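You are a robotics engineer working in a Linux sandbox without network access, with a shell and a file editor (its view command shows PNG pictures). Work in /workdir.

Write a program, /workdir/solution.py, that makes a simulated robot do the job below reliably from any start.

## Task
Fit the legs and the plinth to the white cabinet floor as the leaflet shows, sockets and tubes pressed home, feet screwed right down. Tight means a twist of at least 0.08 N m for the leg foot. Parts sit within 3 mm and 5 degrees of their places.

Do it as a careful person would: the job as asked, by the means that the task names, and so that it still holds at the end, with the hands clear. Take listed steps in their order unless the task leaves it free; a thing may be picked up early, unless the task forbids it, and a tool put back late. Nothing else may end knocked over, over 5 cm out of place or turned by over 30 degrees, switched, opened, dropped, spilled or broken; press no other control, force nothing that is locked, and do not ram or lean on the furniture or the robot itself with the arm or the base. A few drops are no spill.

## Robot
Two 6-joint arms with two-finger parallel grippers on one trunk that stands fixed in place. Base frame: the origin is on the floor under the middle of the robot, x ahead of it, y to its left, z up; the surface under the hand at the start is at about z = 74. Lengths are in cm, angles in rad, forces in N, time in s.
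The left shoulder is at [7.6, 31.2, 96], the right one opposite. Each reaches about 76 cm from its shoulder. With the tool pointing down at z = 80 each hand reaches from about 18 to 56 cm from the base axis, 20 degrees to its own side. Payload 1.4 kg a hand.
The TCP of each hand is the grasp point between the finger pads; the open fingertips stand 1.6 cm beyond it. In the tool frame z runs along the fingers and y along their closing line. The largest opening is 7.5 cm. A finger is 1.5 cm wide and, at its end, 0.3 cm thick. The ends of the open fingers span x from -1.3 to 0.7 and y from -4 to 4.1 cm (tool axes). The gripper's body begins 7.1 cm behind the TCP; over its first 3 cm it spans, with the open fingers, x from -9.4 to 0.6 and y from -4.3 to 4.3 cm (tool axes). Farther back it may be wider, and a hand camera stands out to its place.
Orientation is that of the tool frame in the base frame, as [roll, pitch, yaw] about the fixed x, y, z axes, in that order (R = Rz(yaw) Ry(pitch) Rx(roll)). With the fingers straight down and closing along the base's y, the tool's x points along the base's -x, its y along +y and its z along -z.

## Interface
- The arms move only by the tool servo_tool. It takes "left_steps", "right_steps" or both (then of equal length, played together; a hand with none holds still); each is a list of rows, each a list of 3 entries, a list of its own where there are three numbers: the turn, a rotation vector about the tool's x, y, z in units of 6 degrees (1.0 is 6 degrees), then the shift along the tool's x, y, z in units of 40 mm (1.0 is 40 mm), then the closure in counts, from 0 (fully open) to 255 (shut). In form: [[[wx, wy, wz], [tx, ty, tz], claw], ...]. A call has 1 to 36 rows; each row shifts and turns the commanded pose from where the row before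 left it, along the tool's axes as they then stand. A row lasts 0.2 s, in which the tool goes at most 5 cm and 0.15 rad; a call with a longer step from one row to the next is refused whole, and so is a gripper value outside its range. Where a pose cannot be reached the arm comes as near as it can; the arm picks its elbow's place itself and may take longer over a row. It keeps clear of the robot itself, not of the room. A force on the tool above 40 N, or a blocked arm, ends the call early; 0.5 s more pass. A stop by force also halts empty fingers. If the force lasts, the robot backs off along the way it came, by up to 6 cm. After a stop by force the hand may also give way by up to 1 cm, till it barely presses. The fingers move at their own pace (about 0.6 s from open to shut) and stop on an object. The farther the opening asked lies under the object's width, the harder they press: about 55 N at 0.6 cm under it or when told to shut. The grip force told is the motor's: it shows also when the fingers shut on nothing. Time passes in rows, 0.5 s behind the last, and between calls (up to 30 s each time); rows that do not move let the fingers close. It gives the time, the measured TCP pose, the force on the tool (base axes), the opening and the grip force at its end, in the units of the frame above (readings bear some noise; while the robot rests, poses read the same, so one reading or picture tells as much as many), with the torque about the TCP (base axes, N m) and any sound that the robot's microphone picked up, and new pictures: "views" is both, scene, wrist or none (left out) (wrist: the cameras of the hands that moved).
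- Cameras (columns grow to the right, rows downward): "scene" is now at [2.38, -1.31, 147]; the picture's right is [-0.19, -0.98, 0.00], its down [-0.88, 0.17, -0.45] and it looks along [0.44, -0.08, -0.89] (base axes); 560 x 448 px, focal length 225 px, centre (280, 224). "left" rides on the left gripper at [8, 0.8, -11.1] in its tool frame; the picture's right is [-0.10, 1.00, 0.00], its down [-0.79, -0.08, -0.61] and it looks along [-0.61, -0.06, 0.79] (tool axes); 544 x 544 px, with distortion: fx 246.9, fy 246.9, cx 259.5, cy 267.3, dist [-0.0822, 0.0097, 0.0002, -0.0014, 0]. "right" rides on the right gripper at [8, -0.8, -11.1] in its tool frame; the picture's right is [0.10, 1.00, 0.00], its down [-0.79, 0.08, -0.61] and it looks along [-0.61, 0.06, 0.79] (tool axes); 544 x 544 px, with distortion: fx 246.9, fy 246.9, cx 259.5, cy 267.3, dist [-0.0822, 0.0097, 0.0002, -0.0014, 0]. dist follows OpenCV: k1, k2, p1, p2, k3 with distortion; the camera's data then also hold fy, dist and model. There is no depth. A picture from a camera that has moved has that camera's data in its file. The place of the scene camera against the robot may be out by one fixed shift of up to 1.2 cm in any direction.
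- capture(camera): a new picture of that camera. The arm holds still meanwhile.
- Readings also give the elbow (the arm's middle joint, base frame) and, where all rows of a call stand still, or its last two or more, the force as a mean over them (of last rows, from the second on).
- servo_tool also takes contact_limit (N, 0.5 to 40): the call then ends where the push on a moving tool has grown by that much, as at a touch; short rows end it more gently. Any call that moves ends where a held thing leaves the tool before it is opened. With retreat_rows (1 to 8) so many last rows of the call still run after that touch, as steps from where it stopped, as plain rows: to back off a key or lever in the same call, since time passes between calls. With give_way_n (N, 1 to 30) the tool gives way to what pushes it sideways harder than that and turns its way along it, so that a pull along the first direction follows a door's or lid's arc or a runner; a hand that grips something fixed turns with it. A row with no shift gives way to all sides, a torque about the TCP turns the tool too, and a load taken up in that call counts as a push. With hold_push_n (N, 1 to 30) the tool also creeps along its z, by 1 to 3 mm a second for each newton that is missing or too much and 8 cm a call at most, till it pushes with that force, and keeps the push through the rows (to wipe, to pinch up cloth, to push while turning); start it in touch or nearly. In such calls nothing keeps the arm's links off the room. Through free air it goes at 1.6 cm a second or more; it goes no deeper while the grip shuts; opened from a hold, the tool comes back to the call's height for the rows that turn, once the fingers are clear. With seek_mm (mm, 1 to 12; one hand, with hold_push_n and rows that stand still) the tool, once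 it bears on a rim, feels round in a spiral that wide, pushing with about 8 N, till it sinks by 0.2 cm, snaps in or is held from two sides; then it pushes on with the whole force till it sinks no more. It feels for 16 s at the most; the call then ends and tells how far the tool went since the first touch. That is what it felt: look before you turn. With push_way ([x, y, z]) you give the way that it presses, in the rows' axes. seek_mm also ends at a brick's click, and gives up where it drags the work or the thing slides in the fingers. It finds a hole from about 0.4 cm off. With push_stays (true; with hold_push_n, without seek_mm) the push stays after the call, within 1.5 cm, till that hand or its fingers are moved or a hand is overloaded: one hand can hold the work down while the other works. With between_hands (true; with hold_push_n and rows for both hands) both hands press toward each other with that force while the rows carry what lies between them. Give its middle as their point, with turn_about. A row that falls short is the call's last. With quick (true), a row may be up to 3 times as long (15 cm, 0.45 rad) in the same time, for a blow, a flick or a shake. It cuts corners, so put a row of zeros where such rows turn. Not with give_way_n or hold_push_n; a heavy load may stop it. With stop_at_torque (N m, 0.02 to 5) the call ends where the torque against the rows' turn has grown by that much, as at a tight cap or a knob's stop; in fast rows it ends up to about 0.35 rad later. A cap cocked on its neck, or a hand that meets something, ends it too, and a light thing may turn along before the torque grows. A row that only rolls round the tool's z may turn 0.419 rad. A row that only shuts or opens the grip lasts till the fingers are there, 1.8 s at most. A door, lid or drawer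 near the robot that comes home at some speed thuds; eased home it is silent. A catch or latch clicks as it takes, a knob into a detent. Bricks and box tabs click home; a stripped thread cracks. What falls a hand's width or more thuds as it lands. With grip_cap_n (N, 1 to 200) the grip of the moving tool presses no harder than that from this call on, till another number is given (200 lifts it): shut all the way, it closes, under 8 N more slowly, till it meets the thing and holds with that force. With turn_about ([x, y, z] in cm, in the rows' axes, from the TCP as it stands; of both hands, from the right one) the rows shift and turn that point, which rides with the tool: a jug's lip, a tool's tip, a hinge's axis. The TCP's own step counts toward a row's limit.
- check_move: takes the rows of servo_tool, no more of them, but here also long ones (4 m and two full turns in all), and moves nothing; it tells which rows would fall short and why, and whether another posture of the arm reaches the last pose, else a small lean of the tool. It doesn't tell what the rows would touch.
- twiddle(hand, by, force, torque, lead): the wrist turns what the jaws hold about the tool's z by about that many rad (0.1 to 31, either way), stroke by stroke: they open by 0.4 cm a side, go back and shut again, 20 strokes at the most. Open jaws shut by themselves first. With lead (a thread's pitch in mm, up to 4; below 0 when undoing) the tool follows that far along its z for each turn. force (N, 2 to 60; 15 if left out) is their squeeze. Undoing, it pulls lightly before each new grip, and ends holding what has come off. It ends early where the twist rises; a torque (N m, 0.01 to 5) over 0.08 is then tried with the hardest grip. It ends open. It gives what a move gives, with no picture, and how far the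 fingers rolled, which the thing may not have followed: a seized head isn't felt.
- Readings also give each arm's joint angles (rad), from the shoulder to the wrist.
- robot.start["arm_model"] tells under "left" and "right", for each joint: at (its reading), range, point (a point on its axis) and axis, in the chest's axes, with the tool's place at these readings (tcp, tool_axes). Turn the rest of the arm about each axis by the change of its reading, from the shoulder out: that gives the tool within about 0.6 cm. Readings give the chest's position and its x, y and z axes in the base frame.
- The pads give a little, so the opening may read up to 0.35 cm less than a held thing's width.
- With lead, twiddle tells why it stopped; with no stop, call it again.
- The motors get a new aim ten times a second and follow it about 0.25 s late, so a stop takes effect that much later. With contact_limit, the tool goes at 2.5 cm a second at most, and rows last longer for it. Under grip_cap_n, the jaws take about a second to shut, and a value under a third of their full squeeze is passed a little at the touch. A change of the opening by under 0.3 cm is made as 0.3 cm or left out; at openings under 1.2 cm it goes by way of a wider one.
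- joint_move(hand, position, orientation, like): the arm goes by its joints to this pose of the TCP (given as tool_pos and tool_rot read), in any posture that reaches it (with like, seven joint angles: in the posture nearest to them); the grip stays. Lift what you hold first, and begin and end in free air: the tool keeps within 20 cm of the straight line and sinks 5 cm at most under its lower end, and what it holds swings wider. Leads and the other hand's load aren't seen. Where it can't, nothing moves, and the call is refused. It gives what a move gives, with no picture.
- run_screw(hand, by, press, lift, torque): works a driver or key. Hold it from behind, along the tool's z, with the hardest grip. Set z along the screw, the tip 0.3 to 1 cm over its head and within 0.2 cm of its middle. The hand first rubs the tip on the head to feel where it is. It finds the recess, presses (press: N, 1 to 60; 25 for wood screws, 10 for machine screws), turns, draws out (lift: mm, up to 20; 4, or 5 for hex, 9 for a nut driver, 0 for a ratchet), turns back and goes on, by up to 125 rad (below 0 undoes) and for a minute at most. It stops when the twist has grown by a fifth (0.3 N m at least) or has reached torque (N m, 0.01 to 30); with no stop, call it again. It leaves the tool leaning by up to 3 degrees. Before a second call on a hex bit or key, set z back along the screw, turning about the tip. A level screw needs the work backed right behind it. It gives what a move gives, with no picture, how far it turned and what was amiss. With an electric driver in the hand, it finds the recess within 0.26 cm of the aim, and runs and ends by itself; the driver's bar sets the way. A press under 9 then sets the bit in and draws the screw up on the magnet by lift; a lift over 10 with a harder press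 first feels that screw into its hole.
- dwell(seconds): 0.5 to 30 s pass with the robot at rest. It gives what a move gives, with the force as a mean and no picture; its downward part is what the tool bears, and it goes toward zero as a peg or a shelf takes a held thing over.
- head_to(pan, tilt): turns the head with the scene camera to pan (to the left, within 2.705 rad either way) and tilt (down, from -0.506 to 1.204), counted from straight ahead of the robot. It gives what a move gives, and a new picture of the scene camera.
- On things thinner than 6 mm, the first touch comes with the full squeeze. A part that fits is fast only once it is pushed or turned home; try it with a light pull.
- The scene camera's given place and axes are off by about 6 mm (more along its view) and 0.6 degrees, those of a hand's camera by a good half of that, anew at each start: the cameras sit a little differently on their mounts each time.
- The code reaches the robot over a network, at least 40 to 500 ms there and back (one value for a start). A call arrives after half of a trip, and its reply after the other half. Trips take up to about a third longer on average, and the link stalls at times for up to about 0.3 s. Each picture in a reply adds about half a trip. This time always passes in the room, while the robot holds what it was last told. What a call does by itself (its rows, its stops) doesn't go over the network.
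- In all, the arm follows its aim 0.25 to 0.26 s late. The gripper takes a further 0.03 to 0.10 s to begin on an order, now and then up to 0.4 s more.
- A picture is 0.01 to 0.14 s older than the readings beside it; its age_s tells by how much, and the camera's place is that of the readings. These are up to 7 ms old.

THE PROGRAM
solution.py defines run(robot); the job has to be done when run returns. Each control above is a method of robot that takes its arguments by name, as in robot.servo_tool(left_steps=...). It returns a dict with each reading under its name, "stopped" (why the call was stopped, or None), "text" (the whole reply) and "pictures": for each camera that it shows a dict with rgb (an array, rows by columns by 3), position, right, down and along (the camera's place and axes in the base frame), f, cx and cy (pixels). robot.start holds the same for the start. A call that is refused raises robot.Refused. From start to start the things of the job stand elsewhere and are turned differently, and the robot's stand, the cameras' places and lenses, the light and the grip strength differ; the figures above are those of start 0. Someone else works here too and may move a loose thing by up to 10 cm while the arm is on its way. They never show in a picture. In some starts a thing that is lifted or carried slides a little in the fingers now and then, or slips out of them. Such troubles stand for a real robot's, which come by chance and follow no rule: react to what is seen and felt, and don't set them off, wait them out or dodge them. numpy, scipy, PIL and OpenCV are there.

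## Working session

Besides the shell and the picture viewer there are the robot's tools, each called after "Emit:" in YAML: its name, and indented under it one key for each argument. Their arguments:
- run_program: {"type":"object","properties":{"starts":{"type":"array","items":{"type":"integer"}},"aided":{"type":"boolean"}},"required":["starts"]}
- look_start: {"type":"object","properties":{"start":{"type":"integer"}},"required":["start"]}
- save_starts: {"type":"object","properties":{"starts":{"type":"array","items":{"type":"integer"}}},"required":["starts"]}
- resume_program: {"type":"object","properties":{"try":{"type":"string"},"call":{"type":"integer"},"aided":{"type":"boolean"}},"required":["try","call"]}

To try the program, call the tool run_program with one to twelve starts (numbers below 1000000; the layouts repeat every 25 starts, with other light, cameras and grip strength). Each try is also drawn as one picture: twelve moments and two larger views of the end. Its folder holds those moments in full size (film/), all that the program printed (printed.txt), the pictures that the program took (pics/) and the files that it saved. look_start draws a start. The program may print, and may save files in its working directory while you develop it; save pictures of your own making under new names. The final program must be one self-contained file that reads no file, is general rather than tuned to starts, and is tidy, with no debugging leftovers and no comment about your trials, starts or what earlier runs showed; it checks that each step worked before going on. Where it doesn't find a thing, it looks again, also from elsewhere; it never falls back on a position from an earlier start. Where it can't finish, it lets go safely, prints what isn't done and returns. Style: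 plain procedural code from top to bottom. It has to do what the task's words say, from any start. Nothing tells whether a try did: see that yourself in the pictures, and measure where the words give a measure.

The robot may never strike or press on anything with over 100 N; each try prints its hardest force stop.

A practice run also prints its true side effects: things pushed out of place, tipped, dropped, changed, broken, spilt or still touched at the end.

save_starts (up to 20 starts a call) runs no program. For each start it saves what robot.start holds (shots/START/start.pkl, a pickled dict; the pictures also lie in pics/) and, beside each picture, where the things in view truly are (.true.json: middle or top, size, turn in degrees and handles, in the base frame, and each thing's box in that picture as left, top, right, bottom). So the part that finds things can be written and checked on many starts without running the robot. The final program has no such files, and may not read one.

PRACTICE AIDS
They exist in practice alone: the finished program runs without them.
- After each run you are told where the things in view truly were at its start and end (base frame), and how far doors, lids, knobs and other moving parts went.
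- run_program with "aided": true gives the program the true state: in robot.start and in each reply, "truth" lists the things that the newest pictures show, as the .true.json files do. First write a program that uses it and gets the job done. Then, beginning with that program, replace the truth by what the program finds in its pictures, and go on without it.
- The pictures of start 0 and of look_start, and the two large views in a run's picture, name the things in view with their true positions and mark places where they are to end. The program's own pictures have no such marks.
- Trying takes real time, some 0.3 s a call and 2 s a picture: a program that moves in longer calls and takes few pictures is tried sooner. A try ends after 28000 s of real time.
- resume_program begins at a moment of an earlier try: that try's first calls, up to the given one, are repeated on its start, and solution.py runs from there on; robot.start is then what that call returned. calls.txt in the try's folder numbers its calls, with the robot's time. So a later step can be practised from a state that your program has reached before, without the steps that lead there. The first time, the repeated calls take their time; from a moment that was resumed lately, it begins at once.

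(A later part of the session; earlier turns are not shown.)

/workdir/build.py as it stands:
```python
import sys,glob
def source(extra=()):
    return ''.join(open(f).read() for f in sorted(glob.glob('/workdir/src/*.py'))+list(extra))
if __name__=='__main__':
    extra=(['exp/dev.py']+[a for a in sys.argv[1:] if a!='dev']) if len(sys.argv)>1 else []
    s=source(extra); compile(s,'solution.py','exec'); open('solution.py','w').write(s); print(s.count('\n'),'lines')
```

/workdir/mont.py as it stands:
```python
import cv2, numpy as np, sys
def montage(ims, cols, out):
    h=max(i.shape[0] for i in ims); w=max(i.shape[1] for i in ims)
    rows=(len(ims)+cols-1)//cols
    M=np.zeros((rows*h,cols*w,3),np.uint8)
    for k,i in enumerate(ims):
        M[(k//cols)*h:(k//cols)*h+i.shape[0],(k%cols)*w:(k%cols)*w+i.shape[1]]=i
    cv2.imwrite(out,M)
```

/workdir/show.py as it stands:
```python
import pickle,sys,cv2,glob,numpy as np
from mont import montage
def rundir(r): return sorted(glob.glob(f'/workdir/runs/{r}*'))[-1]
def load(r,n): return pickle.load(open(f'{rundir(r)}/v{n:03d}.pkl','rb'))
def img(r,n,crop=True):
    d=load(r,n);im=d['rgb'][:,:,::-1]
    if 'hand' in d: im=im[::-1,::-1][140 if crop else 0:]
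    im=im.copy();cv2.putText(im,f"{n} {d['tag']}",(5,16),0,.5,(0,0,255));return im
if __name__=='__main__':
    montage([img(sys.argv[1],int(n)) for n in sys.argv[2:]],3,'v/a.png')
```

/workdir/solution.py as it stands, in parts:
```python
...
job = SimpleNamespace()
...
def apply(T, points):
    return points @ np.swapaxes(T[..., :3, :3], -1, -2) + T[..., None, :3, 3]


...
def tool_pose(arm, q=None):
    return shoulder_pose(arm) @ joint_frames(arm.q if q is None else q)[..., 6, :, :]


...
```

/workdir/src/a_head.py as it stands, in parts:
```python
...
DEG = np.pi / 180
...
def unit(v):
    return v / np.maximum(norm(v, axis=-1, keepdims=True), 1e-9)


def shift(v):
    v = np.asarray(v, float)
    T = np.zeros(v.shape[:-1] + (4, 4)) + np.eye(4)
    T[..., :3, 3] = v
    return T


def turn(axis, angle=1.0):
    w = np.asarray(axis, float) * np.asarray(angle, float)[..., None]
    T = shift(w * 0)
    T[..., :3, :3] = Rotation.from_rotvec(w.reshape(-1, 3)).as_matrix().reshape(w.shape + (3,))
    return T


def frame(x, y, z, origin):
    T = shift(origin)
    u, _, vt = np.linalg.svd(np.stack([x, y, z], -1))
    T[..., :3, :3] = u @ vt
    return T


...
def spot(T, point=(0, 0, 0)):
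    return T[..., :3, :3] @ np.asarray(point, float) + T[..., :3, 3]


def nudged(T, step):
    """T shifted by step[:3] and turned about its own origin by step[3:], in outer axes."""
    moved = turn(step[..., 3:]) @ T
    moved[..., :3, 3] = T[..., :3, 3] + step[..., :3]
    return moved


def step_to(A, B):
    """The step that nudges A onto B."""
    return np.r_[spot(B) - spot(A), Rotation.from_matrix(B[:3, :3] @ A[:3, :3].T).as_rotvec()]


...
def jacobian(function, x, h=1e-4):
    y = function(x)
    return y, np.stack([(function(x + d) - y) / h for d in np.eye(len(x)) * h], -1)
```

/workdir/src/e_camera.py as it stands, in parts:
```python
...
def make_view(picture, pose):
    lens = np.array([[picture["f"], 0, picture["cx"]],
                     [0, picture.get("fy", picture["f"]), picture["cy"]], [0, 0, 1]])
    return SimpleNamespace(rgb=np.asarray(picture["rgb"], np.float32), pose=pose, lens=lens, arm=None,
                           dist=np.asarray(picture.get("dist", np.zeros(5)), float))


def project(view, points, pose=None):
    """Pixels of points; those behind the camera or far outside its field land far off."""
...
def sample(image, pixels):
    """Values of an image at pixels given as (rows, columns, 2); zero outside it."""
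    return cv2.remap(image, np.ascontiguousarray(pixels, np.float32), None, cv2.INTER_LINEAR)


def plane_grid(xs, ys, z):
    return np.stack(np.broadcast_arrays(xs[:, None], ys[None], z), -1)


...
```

View /workdir/v/a.png

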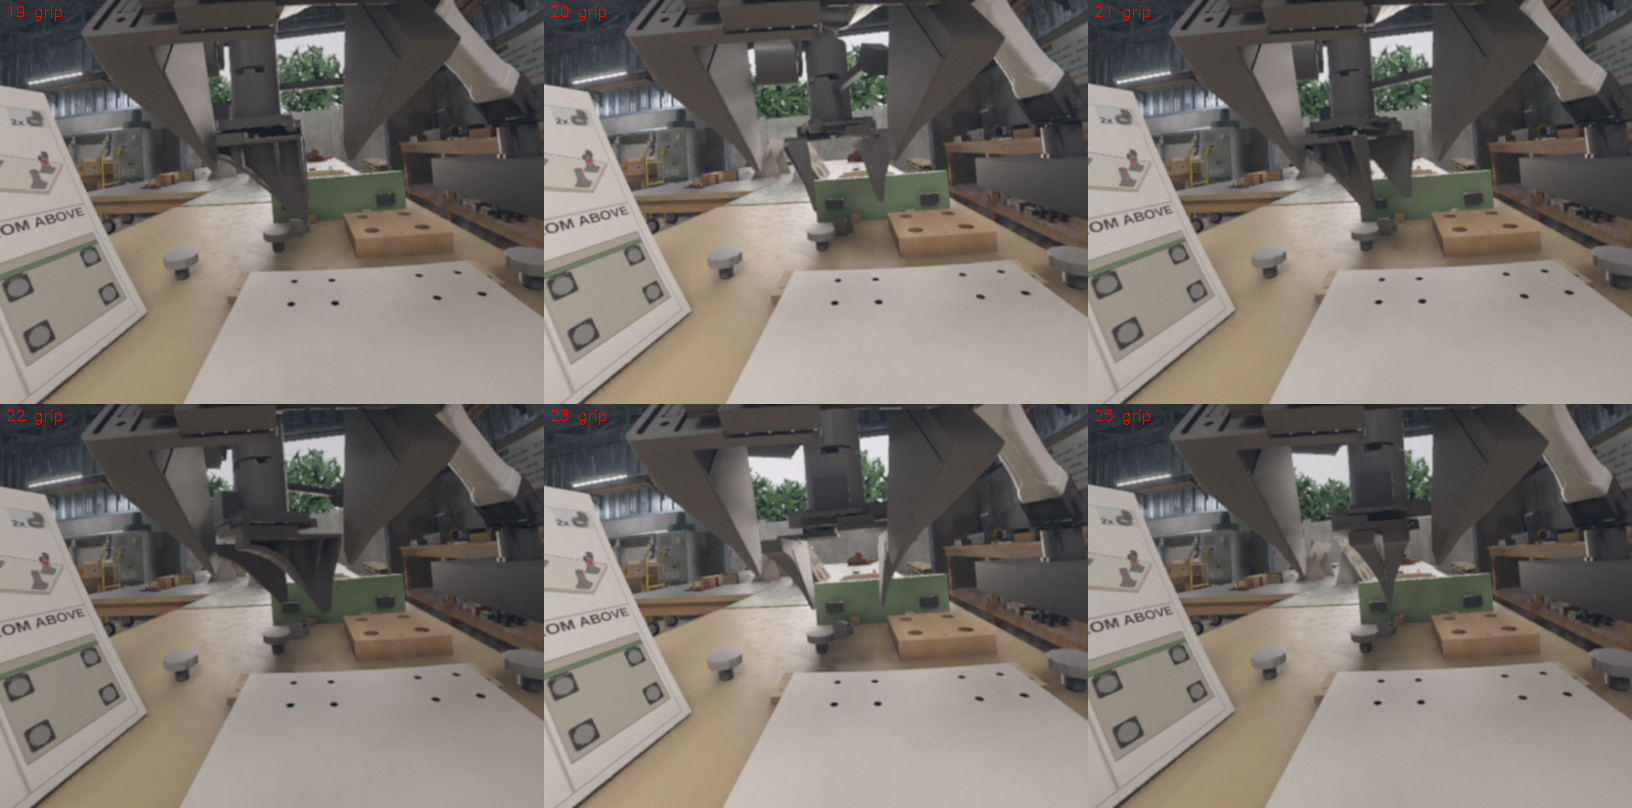

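View /workdir/v/b.png

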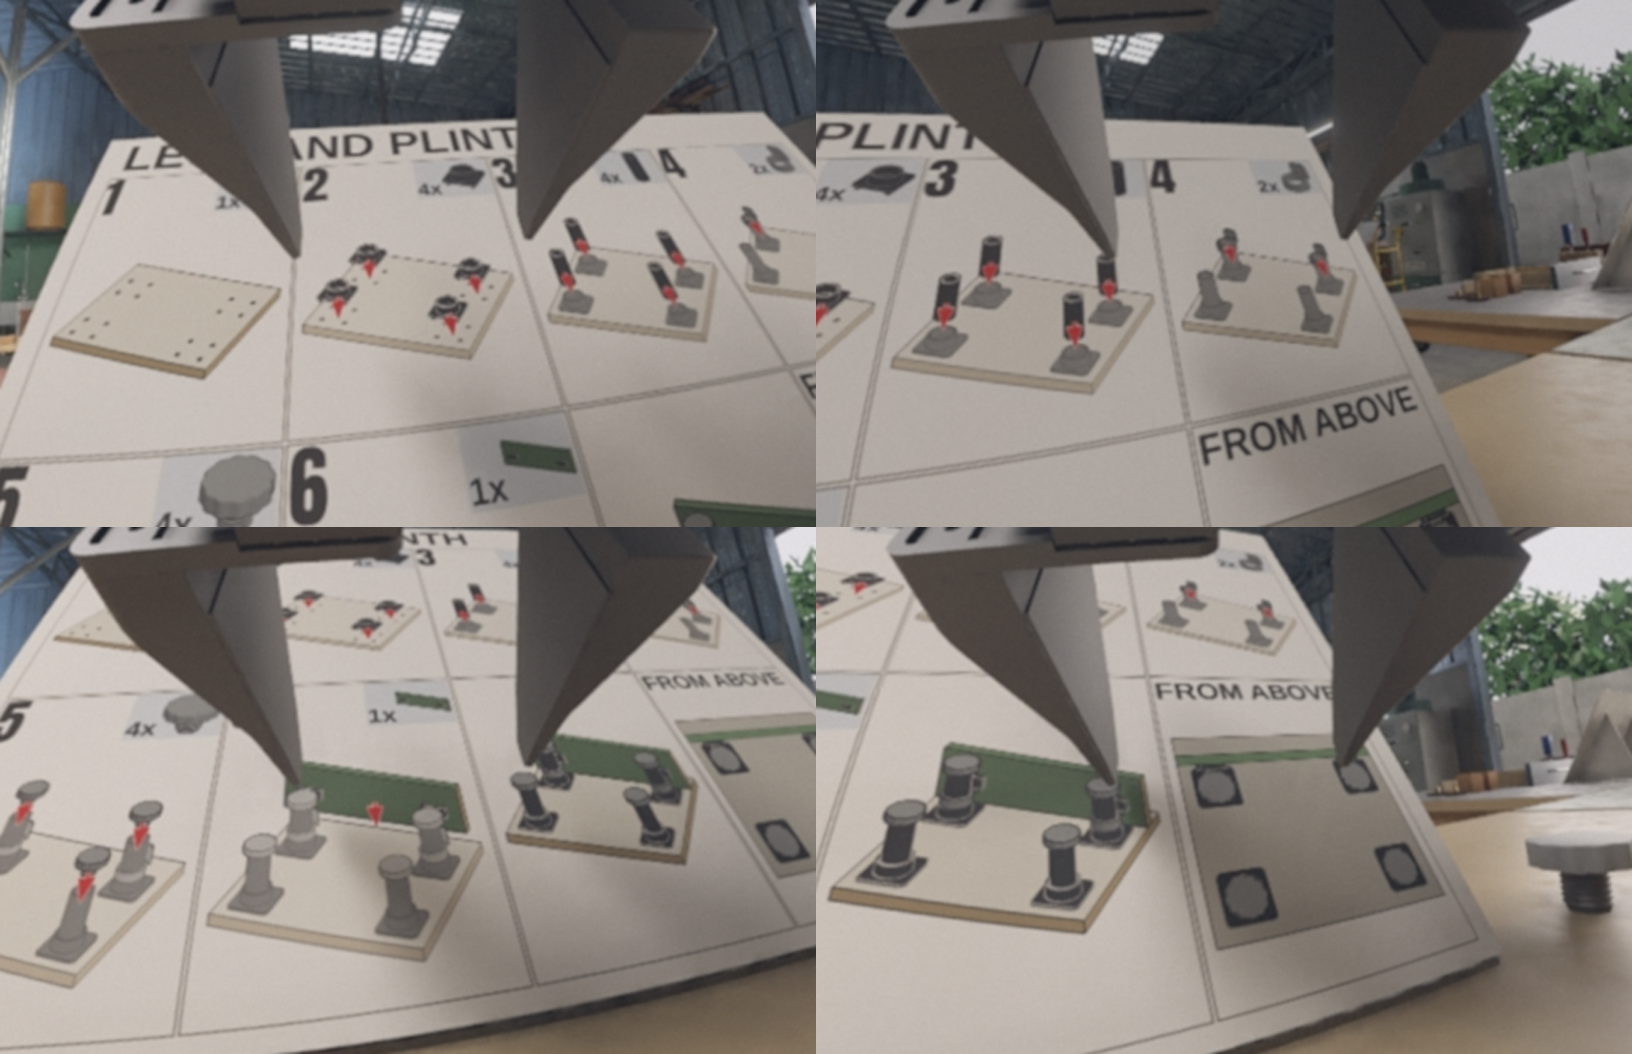

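```bash
cd /workdir; cat > off.py <<'E'
import build,pickle,json,time,sys,glob
from show import load,rundir,img,montage
exec(build.source())
np.set_printoptions(precision=2,suppress=True,linewidth=200)
def getview(r,n,state=True):
    d=load(r,n);v=SimpleNamespace(rgb=d['rgb'].astype(np.float32),pose=d['pose'],lens=d['lens'],dist=d['dist'],arm=None,d=d)
    if state: vars(job).update(d['job'])
    if 'hand' in d: v.arm=[a for a in d['job']['arms'] if a.name==d['hand']][0];v.tool=d['tool'];v.holes=d['holes']
    return v
def zoom(v,c,half=3.5,N=400,gamma=.7):
    o=spot(v.pose);z=unit(np.array(c,float)-o);x=unit(np.cross(z,Z+1e-3*X));y=np.cross(z,x)
    w=SimpleNamespace(pose=frame(x,y,z,o),dist=np.zeros(5));f=N/2/half*norm(c-o);w.lens=np.array([[f,0,N/2],[0,f,N/2],[0,0,1]])
    g=(np.arange(N)-N/2)/f;P=o+10*(z+g[None,:,None]*x+g[:,None,None]*y)
    im=cv2.remap(v.rgb,project(v,P).astype(np.float32),None,cv2.INTER_CUBIC);lo,hi=np.percentile(im,[.5,99.9])
    w.im=np.ascontiguousarray((np.clip((im-lo*.9)/(hi-lo*.9),0,1)**gamma*255).astype(np.uint8)[:,:,::-1]);return w
def dots(w,P,col=(0,0,255)):
    for u in project(w,np.array(P,float).reshape(-1,3)): cv2.circle(w.im,tuple((np.clip(u,-1e4,1e4)*16).astype(int).tolist()),12,col,-1,cv2.LINE_AA,4)
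E
cat > t.py <<'E'
from off import *
F=np.array([39.5,1,74]);ims=[]
for n,c,h in [(9,[47.7,-33.3,75.7],3.5),(10,[47.7,-33.3,75.7],3.5),(12,[47.7,-33.3,75.7],3.5),(13,[47.7,-33.3,75.7],3.5),(11,[50.6,-24.9,75.7],3.5),(29,[62.9,-16,75.7],3.5),(30,[47.8,24.5,81],3.5),(31,[47.8,24.5,80],4),(14,[28.5,-40,78],4),(16,[28.5,-40,78],4),(17,[28.5,-40,78],4),(18,[28.5,-40,78],4)]:
    ims.append(zoom(getview('007',n),c-F,h).im)
montage(ims,4,'v/a.png')
E
python3 t.py
```

```text
(no output)
```

View /workdir/v/a.png

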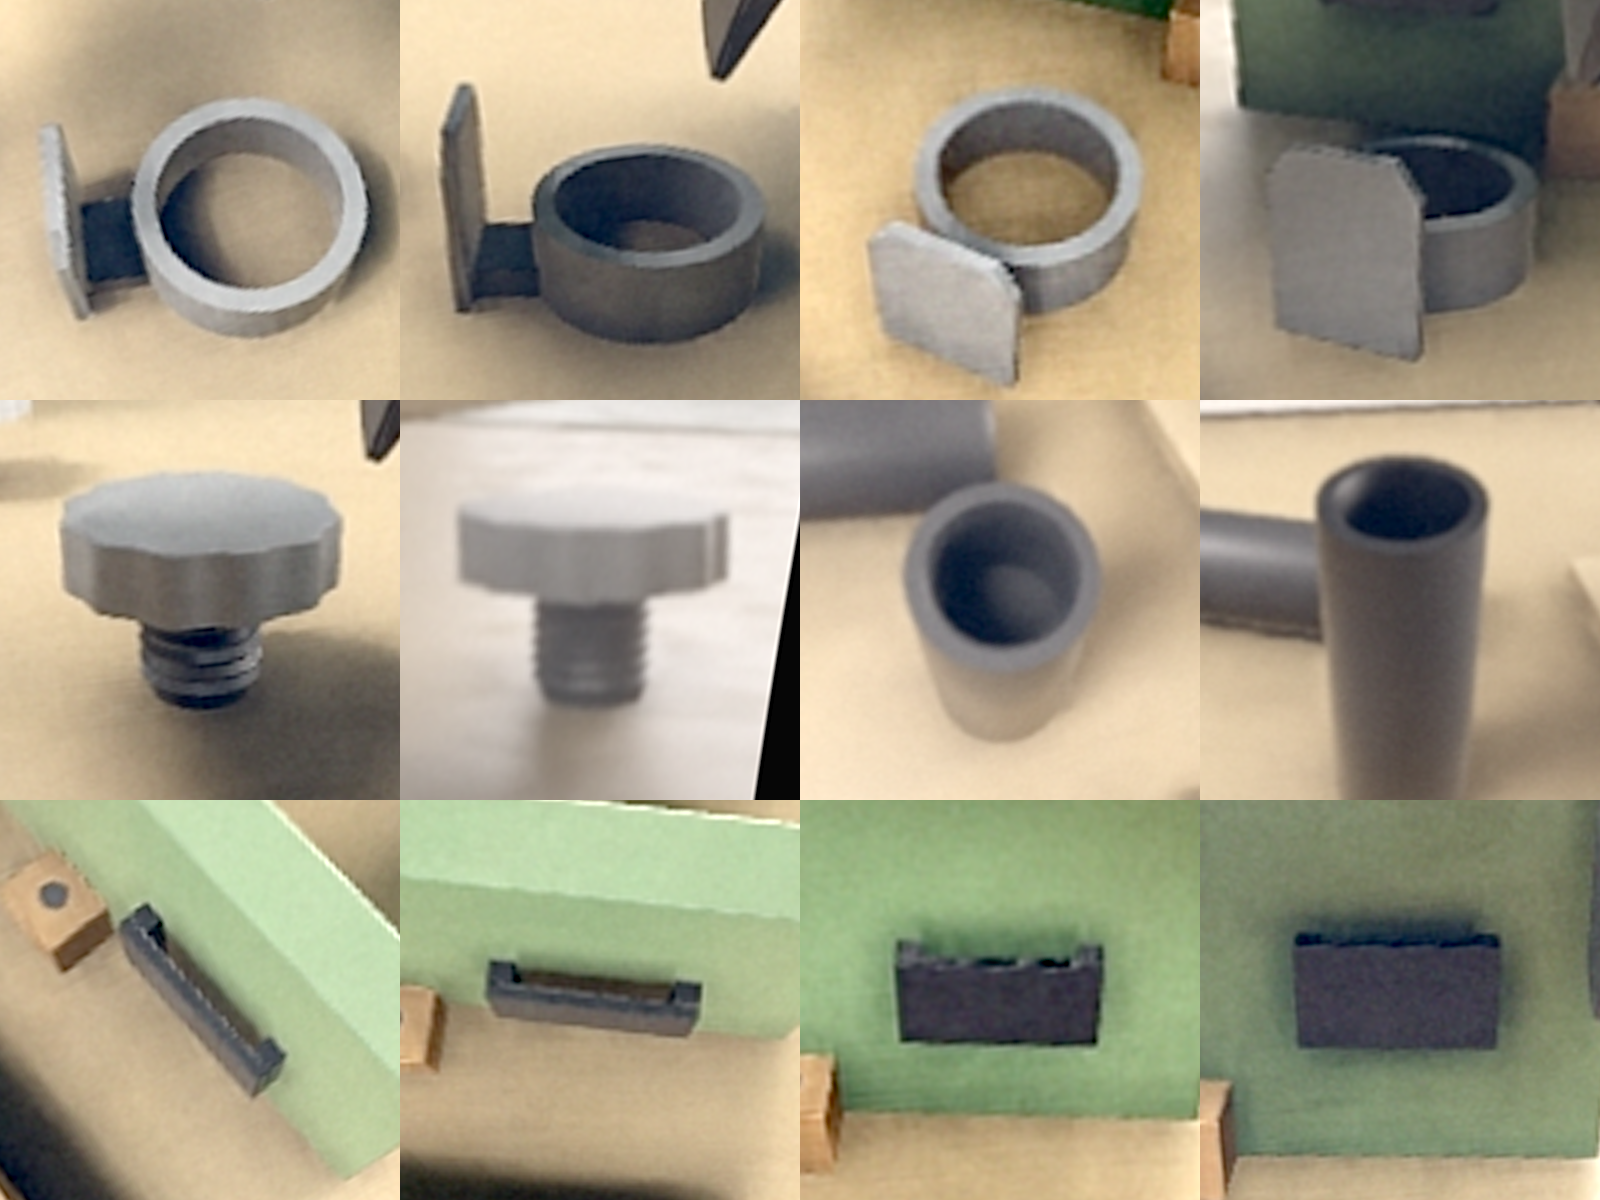

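```bash
cd /workdir; cat >> off.py <<'E'
def ortho(v,z,x0,x1,y0,y1,ppc,grid=5):
    xs=np.arange(x1,x0,-1/ppc);ys=np.arange(y1,y0,-1/ppc)
    im=sample(v.rgb,project(v,plane_grid(xs,ys,z)));im=np.ascontiguousarray(((im/255).clip(0,1)**.75*255).astype(np.uint8)[:,:,::-1])
    for x in np.arange(np.ceil(x0/grid)*grid,x1,grid):
        cv2.putText(im,'%g'%x,(0,int((x1-x)*ppc)+4),0,.35,(255,0,0))
        for y in np.arange(np.ceil(y0/grid)*grid,y1,grid): cv2.circle(im,(int(round((y1-y)*ppc)),int(round((x1-x)*ppc))),1,(0,0,255),-1)
    for y in np.arange(np.ceil(y0/grid)*grid,y1,grid): cv2.putText(im,'%g'%y,(int((y1-y)*ppc)-10,10),0,.35,(255,0,0))
    return im
E
cat > t.py <<'E'
from off import *
a=ortho(getview('007',0),0,-30,50,-75,75,6,10)
b=ortho(getview('007',14),2.95,-22,5,-42,-12,16,2)
c=ortho(getview('007',14),1,-22,10,-46,-8,16,2)
d=ortho(getview('007',17),2.95,-22,10,-46,-18,16,2)
montage([a,b,c,d],2,'v/a.png')
E
python3 t.py
```

```text
(no output)
```

View /workdir/v/a.png

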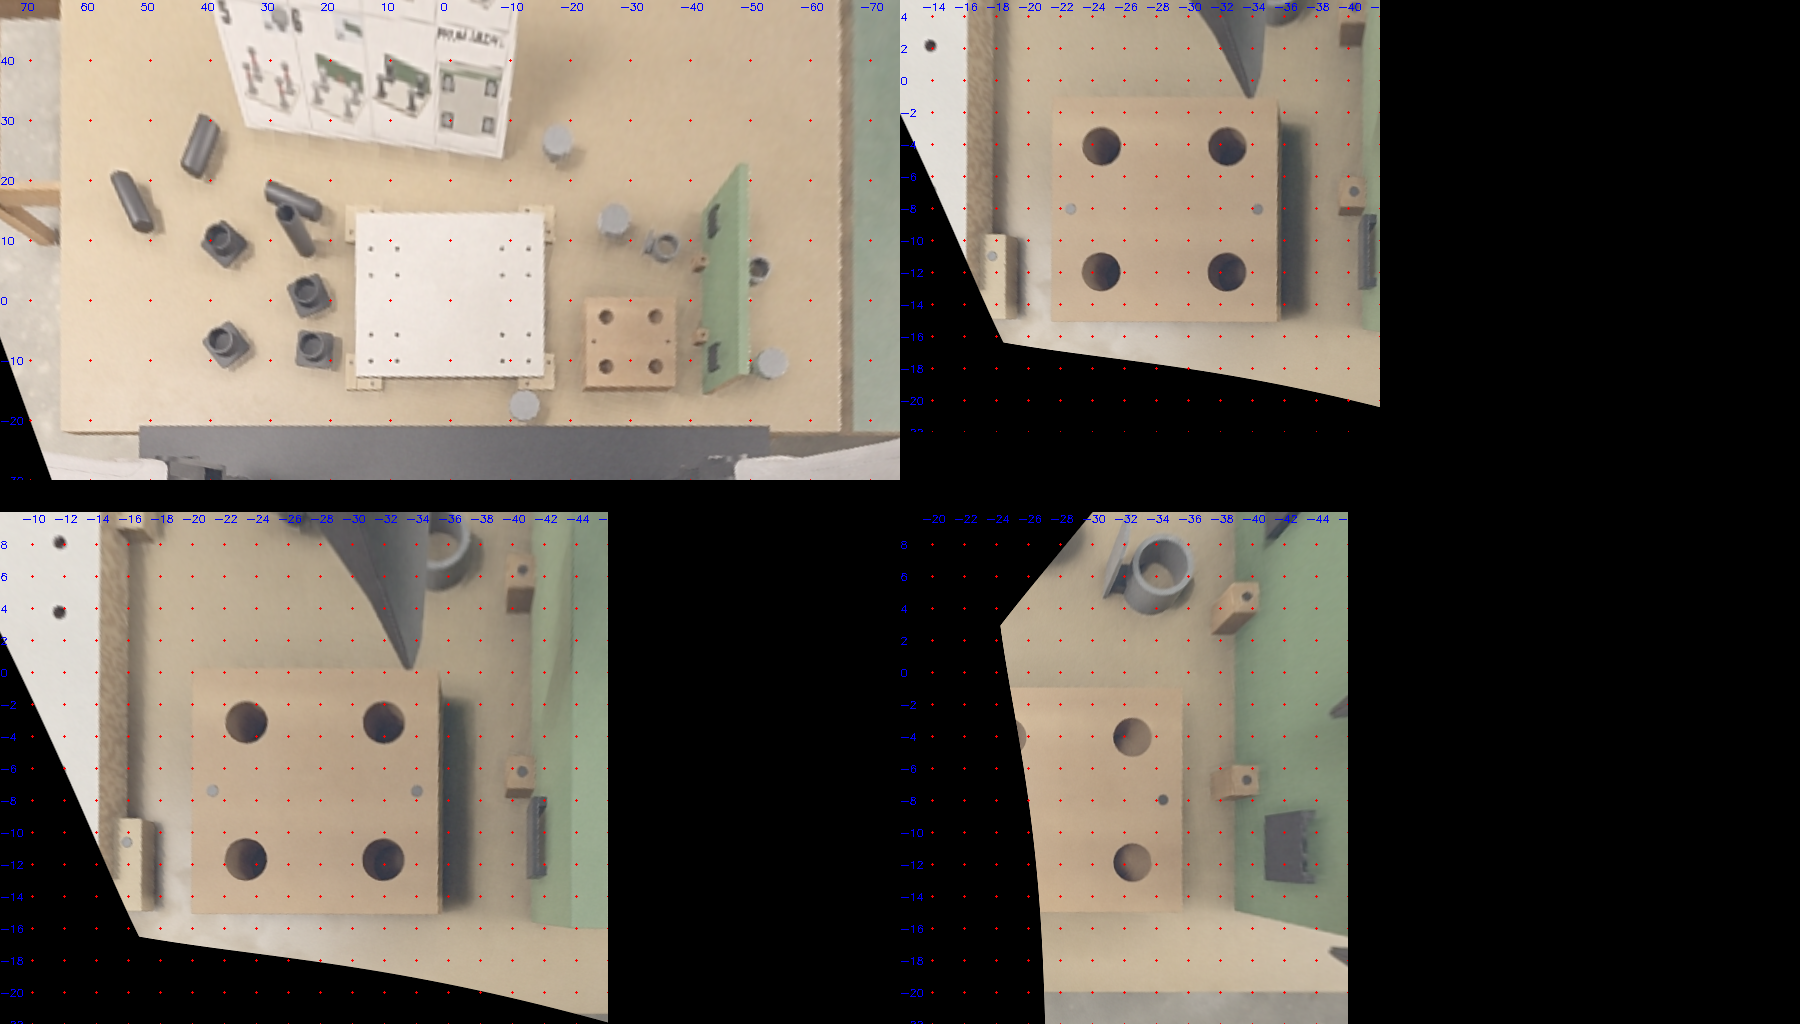

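```bash
cd /workdir
cat > t.py <<'E'
from off import *
def tortho(v,T,ax,ppc=24):
    # plane of the tool: ax 0: x-z at y=const, 1: y-z
    k,c=ax;a=np.arange(-12,12,1/ppc);z=np.arange(-25,3,1/ppc)
    P=np.zeros((len(z),len(a),3));P[...,2]=z[:,None];P[...,k]=a[None];P[...,1-k]=c
    im=sample(v.rgb,project(v,apply(T,P)));im=np.ascontiguousarray(((im/170).clip(0,1)**.8*255).astype(np.uint8)[:,:,::-1])
    for zz in range(-24,3,2):
        cv2.putText(im,str(zz),(0,int((zz+25)*ppc)+4),0,.4,(0,255,255))
        for aa in range(-10,12,2): cv2.circle(im,(int((aa+12)*ppc),int((zz+25)*ppc)),1,(0,0,255),-1)
    for aa in range(-10,12,2): cv2.putText(im,str(aa),(int((aa+12)*ppc)-8,10),0,.4,(0,255,255))
    return im
ims=[]
for n,ax in [(19,(0,4.5)),(23,(1,-.5)),(20,(1,0))]:
    v=getview('007',n);ims.append(tortho(v,tool_pose(job.arms[1]),ax,22))
for n,x in [(9,.55),(30,.55)]:
    v=getview('007',n);ims.append(tortho(v,v.tool,(1,x),45)[600:,180:-180])
M=np.zeros((1300,1590,3),np.uint8);M[:616,:1584]=np.hstack([i[:616,:528] for i in ims[:3]]);b=np.hstack(ims[3:]);M[620:620+len(b),:b.shape[1]]=b
cv2.imwrite('v/a.png',M)
E
python3 t.py
```

```text
(no output)
```

View /workdir/v/a.png

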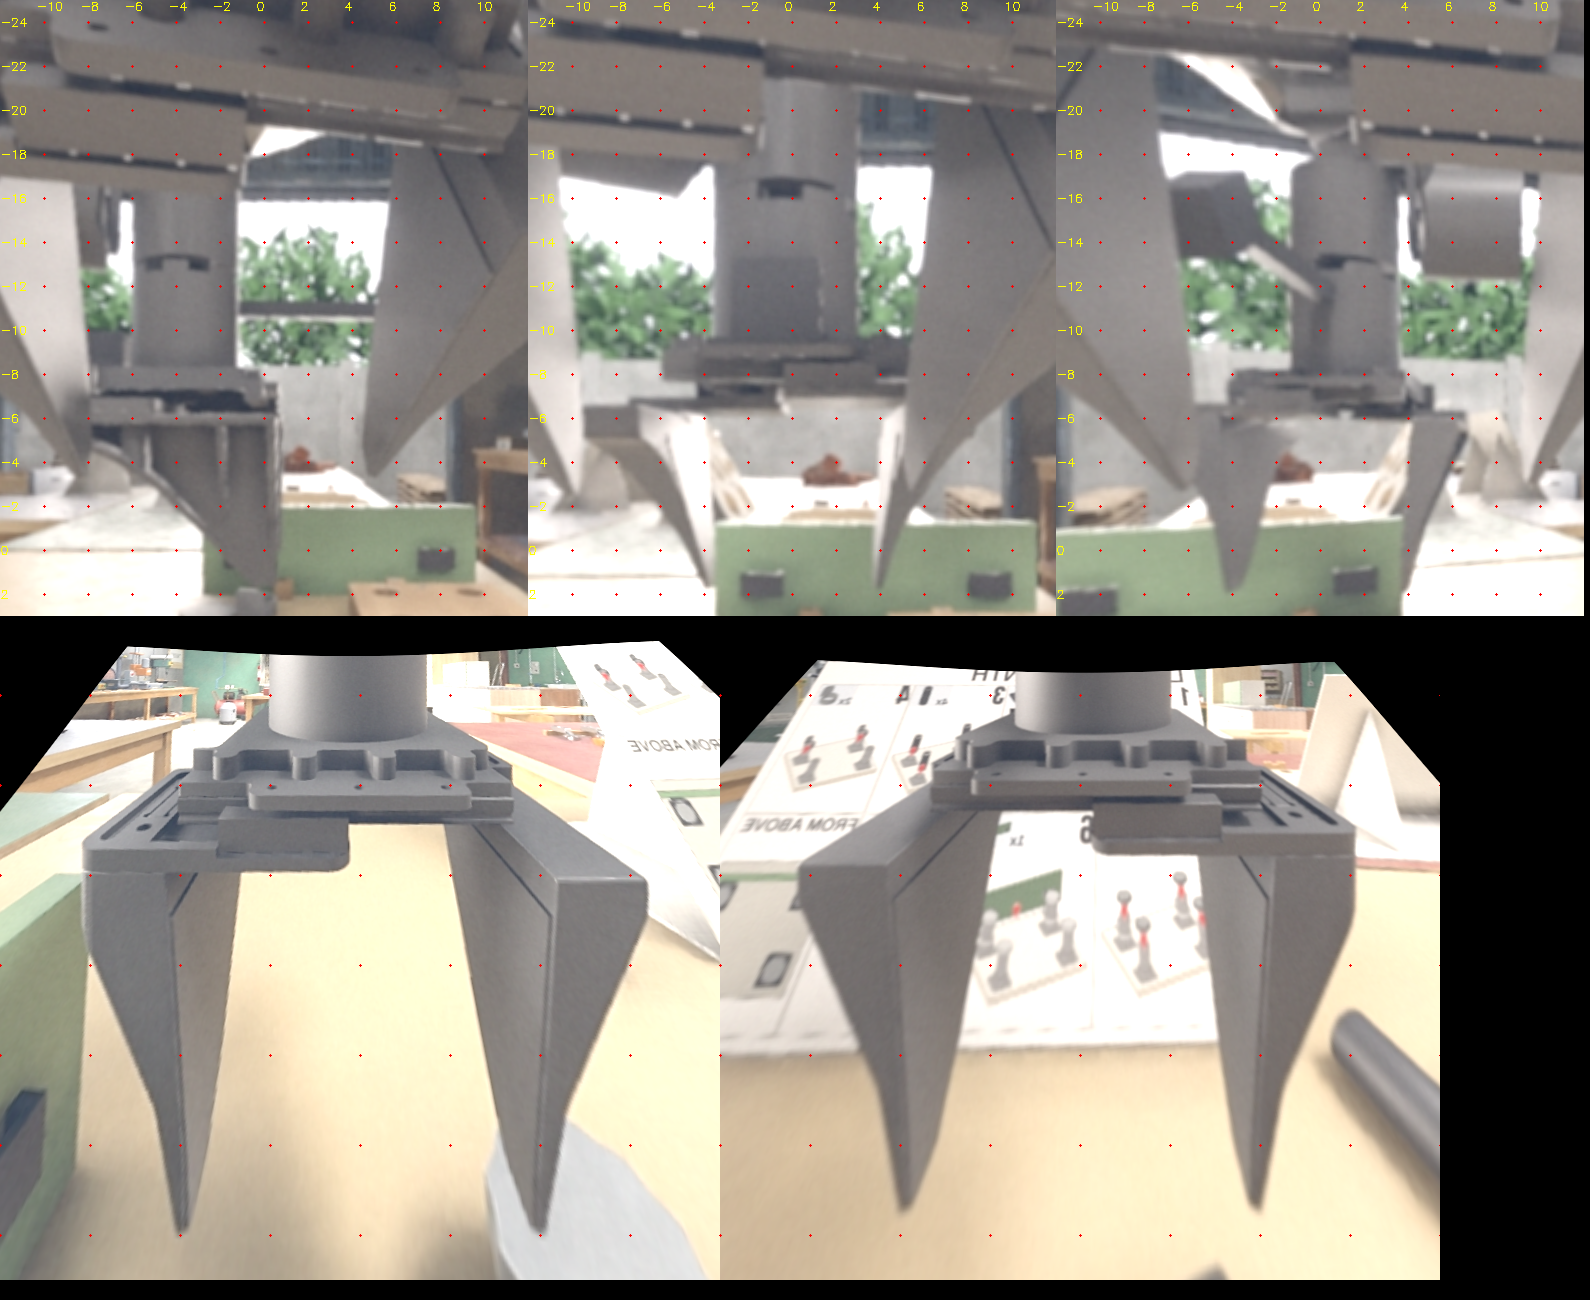

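```bash
cd /workdir; cat > src/d_parts.py <<'E'
# ---------------------------------------------------------------- shapes
# A shape is a table of upright prisms: middle (3), half sizes (3), corner radius, bore radius.

def rod(radius, bottom, top, bore=0.0, x=0.0, y=0.0):
    return [x, y, (bottom + top) / 2, radius, radius, (top - bottom) / 2, radius, bore]


def box(xs, ys, zs, corner=0.0):
    spans = np.array([xs, ys, zs], float)
    return [*spans.mean(1), *abs(spans[:, 1] - spans[:, 0]) / 2, corner, 0.0]


def distance(shape, points):
    """Signed distance of points from a shape."""
    x, y, z = (abs(points[..., k, None] - shape[:, k]) for k in range(3))
    u, v = x - shape[:, 3] + shape[:, 6], y - shape[:, 4] + shape[:, 6]
    side = np.where((u > 0) & (v > 0), np.sqrt(u * u + v * v), np.maximum(u, v)) - shape[:, 6]
    if shape[:, 7].any():
        side = np.where(shape[:, 7] > 0, np.maximum(side, shape[:, 7] - np.sqrt(x * x + y * y)), side)
    up = z - shape[:, 5]
    return np.where((side > 0) & (up > 0), np.sqrt(side * side + up * up), np.maximum(side, up)).min(-1)


def blocked(shape, points, eye):
    """Which of the lines from points to the eye pass through the shape."""
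    start = points[:, None] - shape[:, :3]
    way = unit(eye - points)[:, None] + 1e-9
    walls = (np.array([-1, 1])[:, None, None, None] * (shape[:, 3:6] - 0.02) - start) / way
    enter = np.maximum(walls.min(0).max(-1), 0)
    leave = np.minimum(walls.max(0).min(-1), norm(eye - points, axis=1)[:, None])
    flat = np.sum(way[..., :2] ** 2, -1)
    nearest = -np.sum(start[..., :2] * way[..., :2], -1) / flat
    beside = np.sum(start[..., :2] ** 2, -1) - nearest ** 2 * flat

    def length_within(radius):
        half = np.sqrt(np.maximum(radius ** 2 - beside, 0) / flat)
        return np.maximum(np.minimum(leave, nearest + half) - np.maximum(enter, nearest - half), 0)

    outer = norm(shape[:, 3:5] - shape[:, 6:7], axis=1) + shape[:, 6] - 0.02
    rounded = (shape[:, 6] > 0) & (shape[:, 6] < shape[:, 3])
    return (length_within(outer - 0.15 * rounded) - length_within(shape[:, 7] + 0.02) > 0.03).any(1)


def ticks(low, high, gap):
    count = max(int(round(abs(high - low) / gap)), 1)
    return low + (np.arange(count) + 0.5) * (high - low) / count


def sharp_edges(shape, gap):
    """Points and directions (6) along the outer edges of a shape."""
    edges = []
    for index, (x, y, z, a, b, h, corner, bore) in enumerate(shape):
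        rim, own = [], []
        for sign in (-1, 1):
            if corner < a:
                rim += [[t, sign * b, 1, 0] for t in ticks(corner - a, a - corner, gap)]
                rim += [[sign * a, t, 0, 1] for t in ticks(corner - b, b - corner, gap)]
            if corner == 0:
                own += [[x + sign * a, y + s * b, t, 0, 0, 1] for s in (-1, 1) for t in ticks(z - h, z + h, gap)]
        for radius, u, v in ((corner, a - corner, b - corner), (bore, 0, 0)):
            for angle in ticks(0, 2 * np.pi, gap / radius) if radius else ():
                c, s = np.cos(angle), np.sin(angle)
                rim.append([np.sign(c) * u + radius * c, np.sign(s) * v + radius * s, -s, c])
        own = np.array(own + [[x + u, y + v, level, c, s, 0] for u, v, c, s in rim for level in (z - h, z + h)])
        others = np.delete(shape, index, 0)
        edges.append(own[distance(others, own[:, :3]) > 0.01] if len(others) else own)
    return np.vstack(edges)


def outline(kind, eye):
    """The edges and contours of a part that an eye sees, in the part's own frame."""
    edges = [kind.edges]
    for x, y, z, a, _, h, corner, _ in kind.shape:
        away = np.hypot(eye[0] - x, eye[1] - y)
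        if corner == a < away:
            levels = ticks(z - h, z + h, kind.gap)
            for angle in np.arctan2(eye[1] - y, eye[0] - x) + np.array([-1, 1]) * np.arccos(a / away):
                edges.append([x + a * np.cos(angle), y + a * np.sin(angle), 0, 0, 0, 1]
                             + np.outer(levels, [0, 0, 1, 0, 0, 0]))
    edges = np.vstack(edges)
    return edges[~blocked(kind.shape, edges[:, :3], eye)]


def make_kind(name, pieces, gap=0.25, **facts):
    shape = np.array(pieces, float)
    low, high = (shape[:, :3] - shape[:, 3:6]).min(0), (shape[:, :3] + shape[:, 3:6]).max(0)
    return SimpleNamespace(name=name, shape=shape, gap=gap, edges=sharp_edges(shape, gap),
                           middle=(low + high) / 2, size=norm(high - low) / 2, height=high[2], **facts)


# ---------------------------------------------------------------- the parts and the bench

TABLE_HEIGHT = 74.0
FLOOR_TOP = 1.8
FLOOR_HALF = np.array([13.0, 15.0])
LEGS = np.array([[5.2, -10.5, 0], [5.2, 10.5, 0], [-8.5, -10.5, 0], [-8.5, 10.5, 0]])
PEGS = [(x, y) for x in (-2.1, 2.1) for y in (-2.1, 2.1)]
HOLES = np.array([leg + [x, y, FLOOR_TOP] for leg in LEGS for x, y in PEGS])
HOLE_RADIUS = 0.4

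SOCKET = make_kind(
    "leg socket", [box((-2.9, 2.9), (-2.9, 2.9), (0.8, 1.3), 0.6), rod(2.0, 1.3, 3.1, 1.7)]
    + [rod(0.38, 0, 0.8, x=x, y=y) for x, y in PEGS], weight=0.3)
TUBE = make_kind("leg tube", [rod(1.6, 0, 5.4), rod(1.6, 5.4, 8.4, 1.25)], weight=0.4)
CLIP = make_kind(
    "plinth clip", [rod(2.05, 0, 1.6, 1.65), box((1.9, 3.05), (-0.8, 0.8), (0, 0.5)),
                    box((3.05, 3.35), (-1.5, 1.5), (0, 3.4))], weight=0.1)
FOOT = make_kind("leg foot", [rod(0.97, 0, 2.2), rod(2.33, 2.2, 3.4)], weight=0.3)
PLINTH = make_kind(
    "plinth board", [box((0, 1.6), (-15, 15), (0, 9.8))]
    + [box((-0.7, 0), (y - 2.05, y + 2.05), (3.0, 5.0)) for y in (-10.5, 10.5)], gap=0.4, weight=3.0)


E
cat > src/f_fit.py <<'E'
# ---------------------------------------------------------------- fitting shapes to pictures

def in_sight(view, points, ignore=()):
    """Which points lie in the picture, with neither the hand nor a known thing before them."""
    clear = sample(view.free, project(view, points)[None])[0] > 0.99
    eye = spot(view.pose)
    for thing in job.things:
        if thing.sure and not any(thing is other for other in ignore) and clear.any():
            into = inv(thing.pose)
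            middle = spot(thing.pose, thing.kind.middle)
            if norm(np.cross(unit(points - eye), middle - eye), axis=1).min() < thing.kind.size:
                clear &= ~blocked(thing.kind.shape, apply(into, points), spot(into, eye))
    return clear


def contrast(change, level):
    """How surely a change of colour per pixel is an edge, from 0 to 1."""
    power = np.mean(change ** 2, -1)
    return power / (power + (0.8 + 0.012 * level.mean(-1)) ** 2)


def edge_peaks(view, pixels, normals, reach):
    """Offsets and strengths of the picture's edges along each normal."""
    offsets = np.arange(-reach - 1, reach + 2)
    colours = sample(view.smooth, pixels[:, None] + offsets[:, None] * normals[:, None])
    along = normals[:, None, ::-1] * [1.2, -1.2]
    for sign in (-1, 1):
        colours += sample(view.smooth, pixels[:, None] + offsets[:, None] * normals[:, None] + sign * along)
    change = np.gradient(colours / 3, axis=1)
    size = norm(change, axis=2)
    before, here, after = size[:, :-2], size[:, 1:-1], size[:, 2:]
    fine = np.clip((after - before) / (2 * np.maximum(2 * here - before - after, 1e-6)), -0.5, 0.5)
    strength = contrast(change, colours / 3)[:, 1:-1] * (here >= before) * (here > after)
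    return offsets[1:-1] + fine, strength


def fit(view, kind, pose, spread, ignore=()):
    """Fit a part's edges to a picture. The rows of spread are the steps by which it may be off.

    Gives the pose, the share of the edges in sight that were found, and their length in cm.
    """
    amounts = np.zeros(len(spread))
    for stage in range(3):
        now = nudged(pose, amounts @ spread)
        edges = outline(kind, spot(inv(now), spot(view.pose)))
        edges = edges[in_sight(view, apply(now, edges[:, :3]), ignore)]
        if len(edges) < 12:
            return pose, 0.0, 0.0
        pixels, rates = jacobian(lambda a: project(view, apply(nudged(pose, a @ spread), edges[:, :3])), amounts)
        along = project(view, apply(now, edges[:, :3] + 0.01 * edges[:, 3:])) - pixels
        normals = unit(along)[:, ::-1] * [1, -1]
        slope = np.einsum("na,nak->nk", normals, rates)
        sight = unit(spot(inv(now), spot(view.pose)) - edges[:, :3])
        lengths = kind.gap * norm(np.cross(edges[:, 3:], sight), axis=1)
        reach = int(np.clip(2.5 * norm(slope, axis=1).max(), 4, 40)) if stage == 0 else 5
        offsets, strength = edge_peaks(view, pixels, normals, reach)
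        blur = max(1.3, reach / 10)
        steps = np.zeros((1, len(spread)))
        if stage == 0:
            field = cv2.GaussianBlur(strength, (0, 1), blur) * blur * 2.5
            trials = np.random.default_rng(0).normal(size=(1500, len(spread))) * np.linspace(0, 1.3, 1500)[:, None] ** 0.4
            columns = np.clip(np.rint(trials @ slope.T).astype(int) + reach, 0, 2 * reach)
            merit = np.minimum(field, 1)[np.arange(len(edges)), columns] @ lengths - 0.1 * np.sum(trials ** 2, 1)
            steps = np.r_[steps, trials[np.argsort(-merit)[:6]]]
        for width in np.geomspace(blur, 0.7, 6):
            miss = offsets - (steps @ slope.T)[..., None]
            pull = strength * np.exp(-0.5 * (miss / width) ** 2)
            share = pull / (pull.sum(2, keepdims=True) + 0.15) * lengths[:, None] * 4
            known = np.einsum("sn,na,nb->sab", share.sum(2), slope, slope) + np.eye(len(spread))
            wanted = np.sum(share * offsets, 2) @ slope - amounts
            steps = np.linalg.solve(known, wanted[..., None])[..., 0]
        found = pull.max(2) @ lengths
        best = np.argmax(found - 0.1 * np.sum((amounts + steps) ** 2, 1))
        amounts = amounts + steps[best]
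    return nudged(pose, amounts @ spread), found[best] / lengths.sum(), lengths.sum()


E
python3 - <<'E'
s=open('src/e_camera.py').read()
s=s.replace('''    return SimpleNamespace(rgb=np.asarray(picture["rgb"], np.float32), pose=pose, lens=lens, arm=None,
                           dist=np.asarray(picture.get("dist", np.zeros(5)), float))
''','''    rgb = np.asarray(picture["rgb"], np.float32)
    free = np.zeros(rgb.shape[:2], np.float32)
    free[3:-3, 3:-3] = 1
    return SimpleNamespace(rgb=rgb, smooth=cv2.GaussianBlur(rgb, (0, 0), 0.6), free=free, pose=pose, arm=None,
                           lens=lens, dist=np.asarray(picture.get("dist", np.zeros(5)), float))
''')
open('src/e_camera.py','w').write(s)
s=open('off.py').read()
s=s.replace("v=SimpleNamespace(rgb=d['rgb'].astype(np.float32),pose=d['pose'],lens=d['lens'],dist=d['dist'],arm=None,d=d)","K=d['lens'];v=make_view(dict(rgb=d['rgb'],f=K[0,0],cx=K[0,2],cy=K[1,2],dist=d['dist']),d['pose']);v.d=d")
s=s.replace("v.holes=d['holes']","v.holes=d['holes'];'mask_hand' in globals() and mask_hand(v)")
s+='''
def draw(w,kind,T,col=(0,0,255)): dots(w,apply(T,outline(kind,spot(inv(T),spot(w.pose)))[:,:3]),col)
'''
open('off.py','w').write(s)
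E
cat > t.py <<'E'
from off import *
job.things=[]
F=np.array([39.5,1,74]);ims=[]
def at(x,y,yaw=0): return shift([x-F[0],y-F[1],0])@turn(Z,yaw*DEG)
clip=at(47.7,-33.3,82)@shift([-.65,0,0]);sp=np.diag([.3,.3,.05,.01,.01,.1])
lying=lambda x,y,yaw:at(x,y,yaw)@shift([4.2,0,1.6])@turn(Y,-90*DEG)
for n,k,T,h in [(9,CLIP,clip,3.5),(10,CLIP,clip,3.5),(12,CLIP,clip,3.5),(11,FOOT,at(50.6,-24.9),3.5),(31,TUBE,at(47.8,24.5),5),(30,TUBE,lying(54.5,25.9,-113),5),(32,SOCKET,at(31,22.8,-96),4.5),(33,SOCKET,at(31,22.8,-96),4.5),(33,SOCKET,at(39.7,23.7,-67),4.5),(34,SOCKET,at(31.8,37.1,-142),4.5),(16,PLINTH,at(39,-40.15,-90),4),(18,PLINTH,at(39,-40.15,-90),5)]:
    v=getview('007',n);t=time.time();T2,sh,ln=fit(v,k,T,sp);print(n,k.name,step_to(T,T2)*[10,10,10,57,57,57],round(sh,2),round(ln),round(time.time()-t,3))
    w=zoom(v,spot(T,k.middle if k is not PLINTH else [0,-10.5,4]),h);draw(w,k,T2);ims.append(w.im)
montage(ims,4,'v/a.png')
E
python3 t.py
```

```text
9 plinth clip [-0.74 -2.    0.25 -0.14 -0.52  0.69] 0.79 48 0.033
10 plinth clip [ 1.82 -2.04  0.2   0.23 -0.29  1.44] 0.76 44 0.018
12 plinth clip [-1.35 -2.32  0.04 -0.15  0.12 -2.42] 0.7 44 0.015
11 leg foot [ 0.76  0.15 -0.27  0.15  0.13  0.  ] 0.68 22 0.01
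31 leg tube [ 2.16 -0.95 -0.88 -0.25 -0.57  0.  ] 0.66 31 0.013
30 leg tube [-0.4   0.3  -0.32 -0.24  0.1  -0.56] 0.78 23 0.013
32 leg socket [-0.35  0.54  0.57  0.62 -0.55  0.46] 0.64 56 0.017
33 leg socket [ 1.48 -0.35 -0.6  -0.28 -1.21  0.37] 0.5 47 0.017
33 leg socket [ 0.61 -0.77 -0.27  0.44 -0.51  0.64] 0.47 44 0.017
34 leg socket [-0.37  0.83  0.23 -0.03  0.    0.54] 0.46 43 0.017
16 plinth board [ 1.55 -1.71 -1.07  0.14 -0.69  0.26] 0.5 88 0.026
18 plinth board [ 0.83 -2.38  0.49 -0.22 -0.27  0.08] 0.6 117 0.031
```

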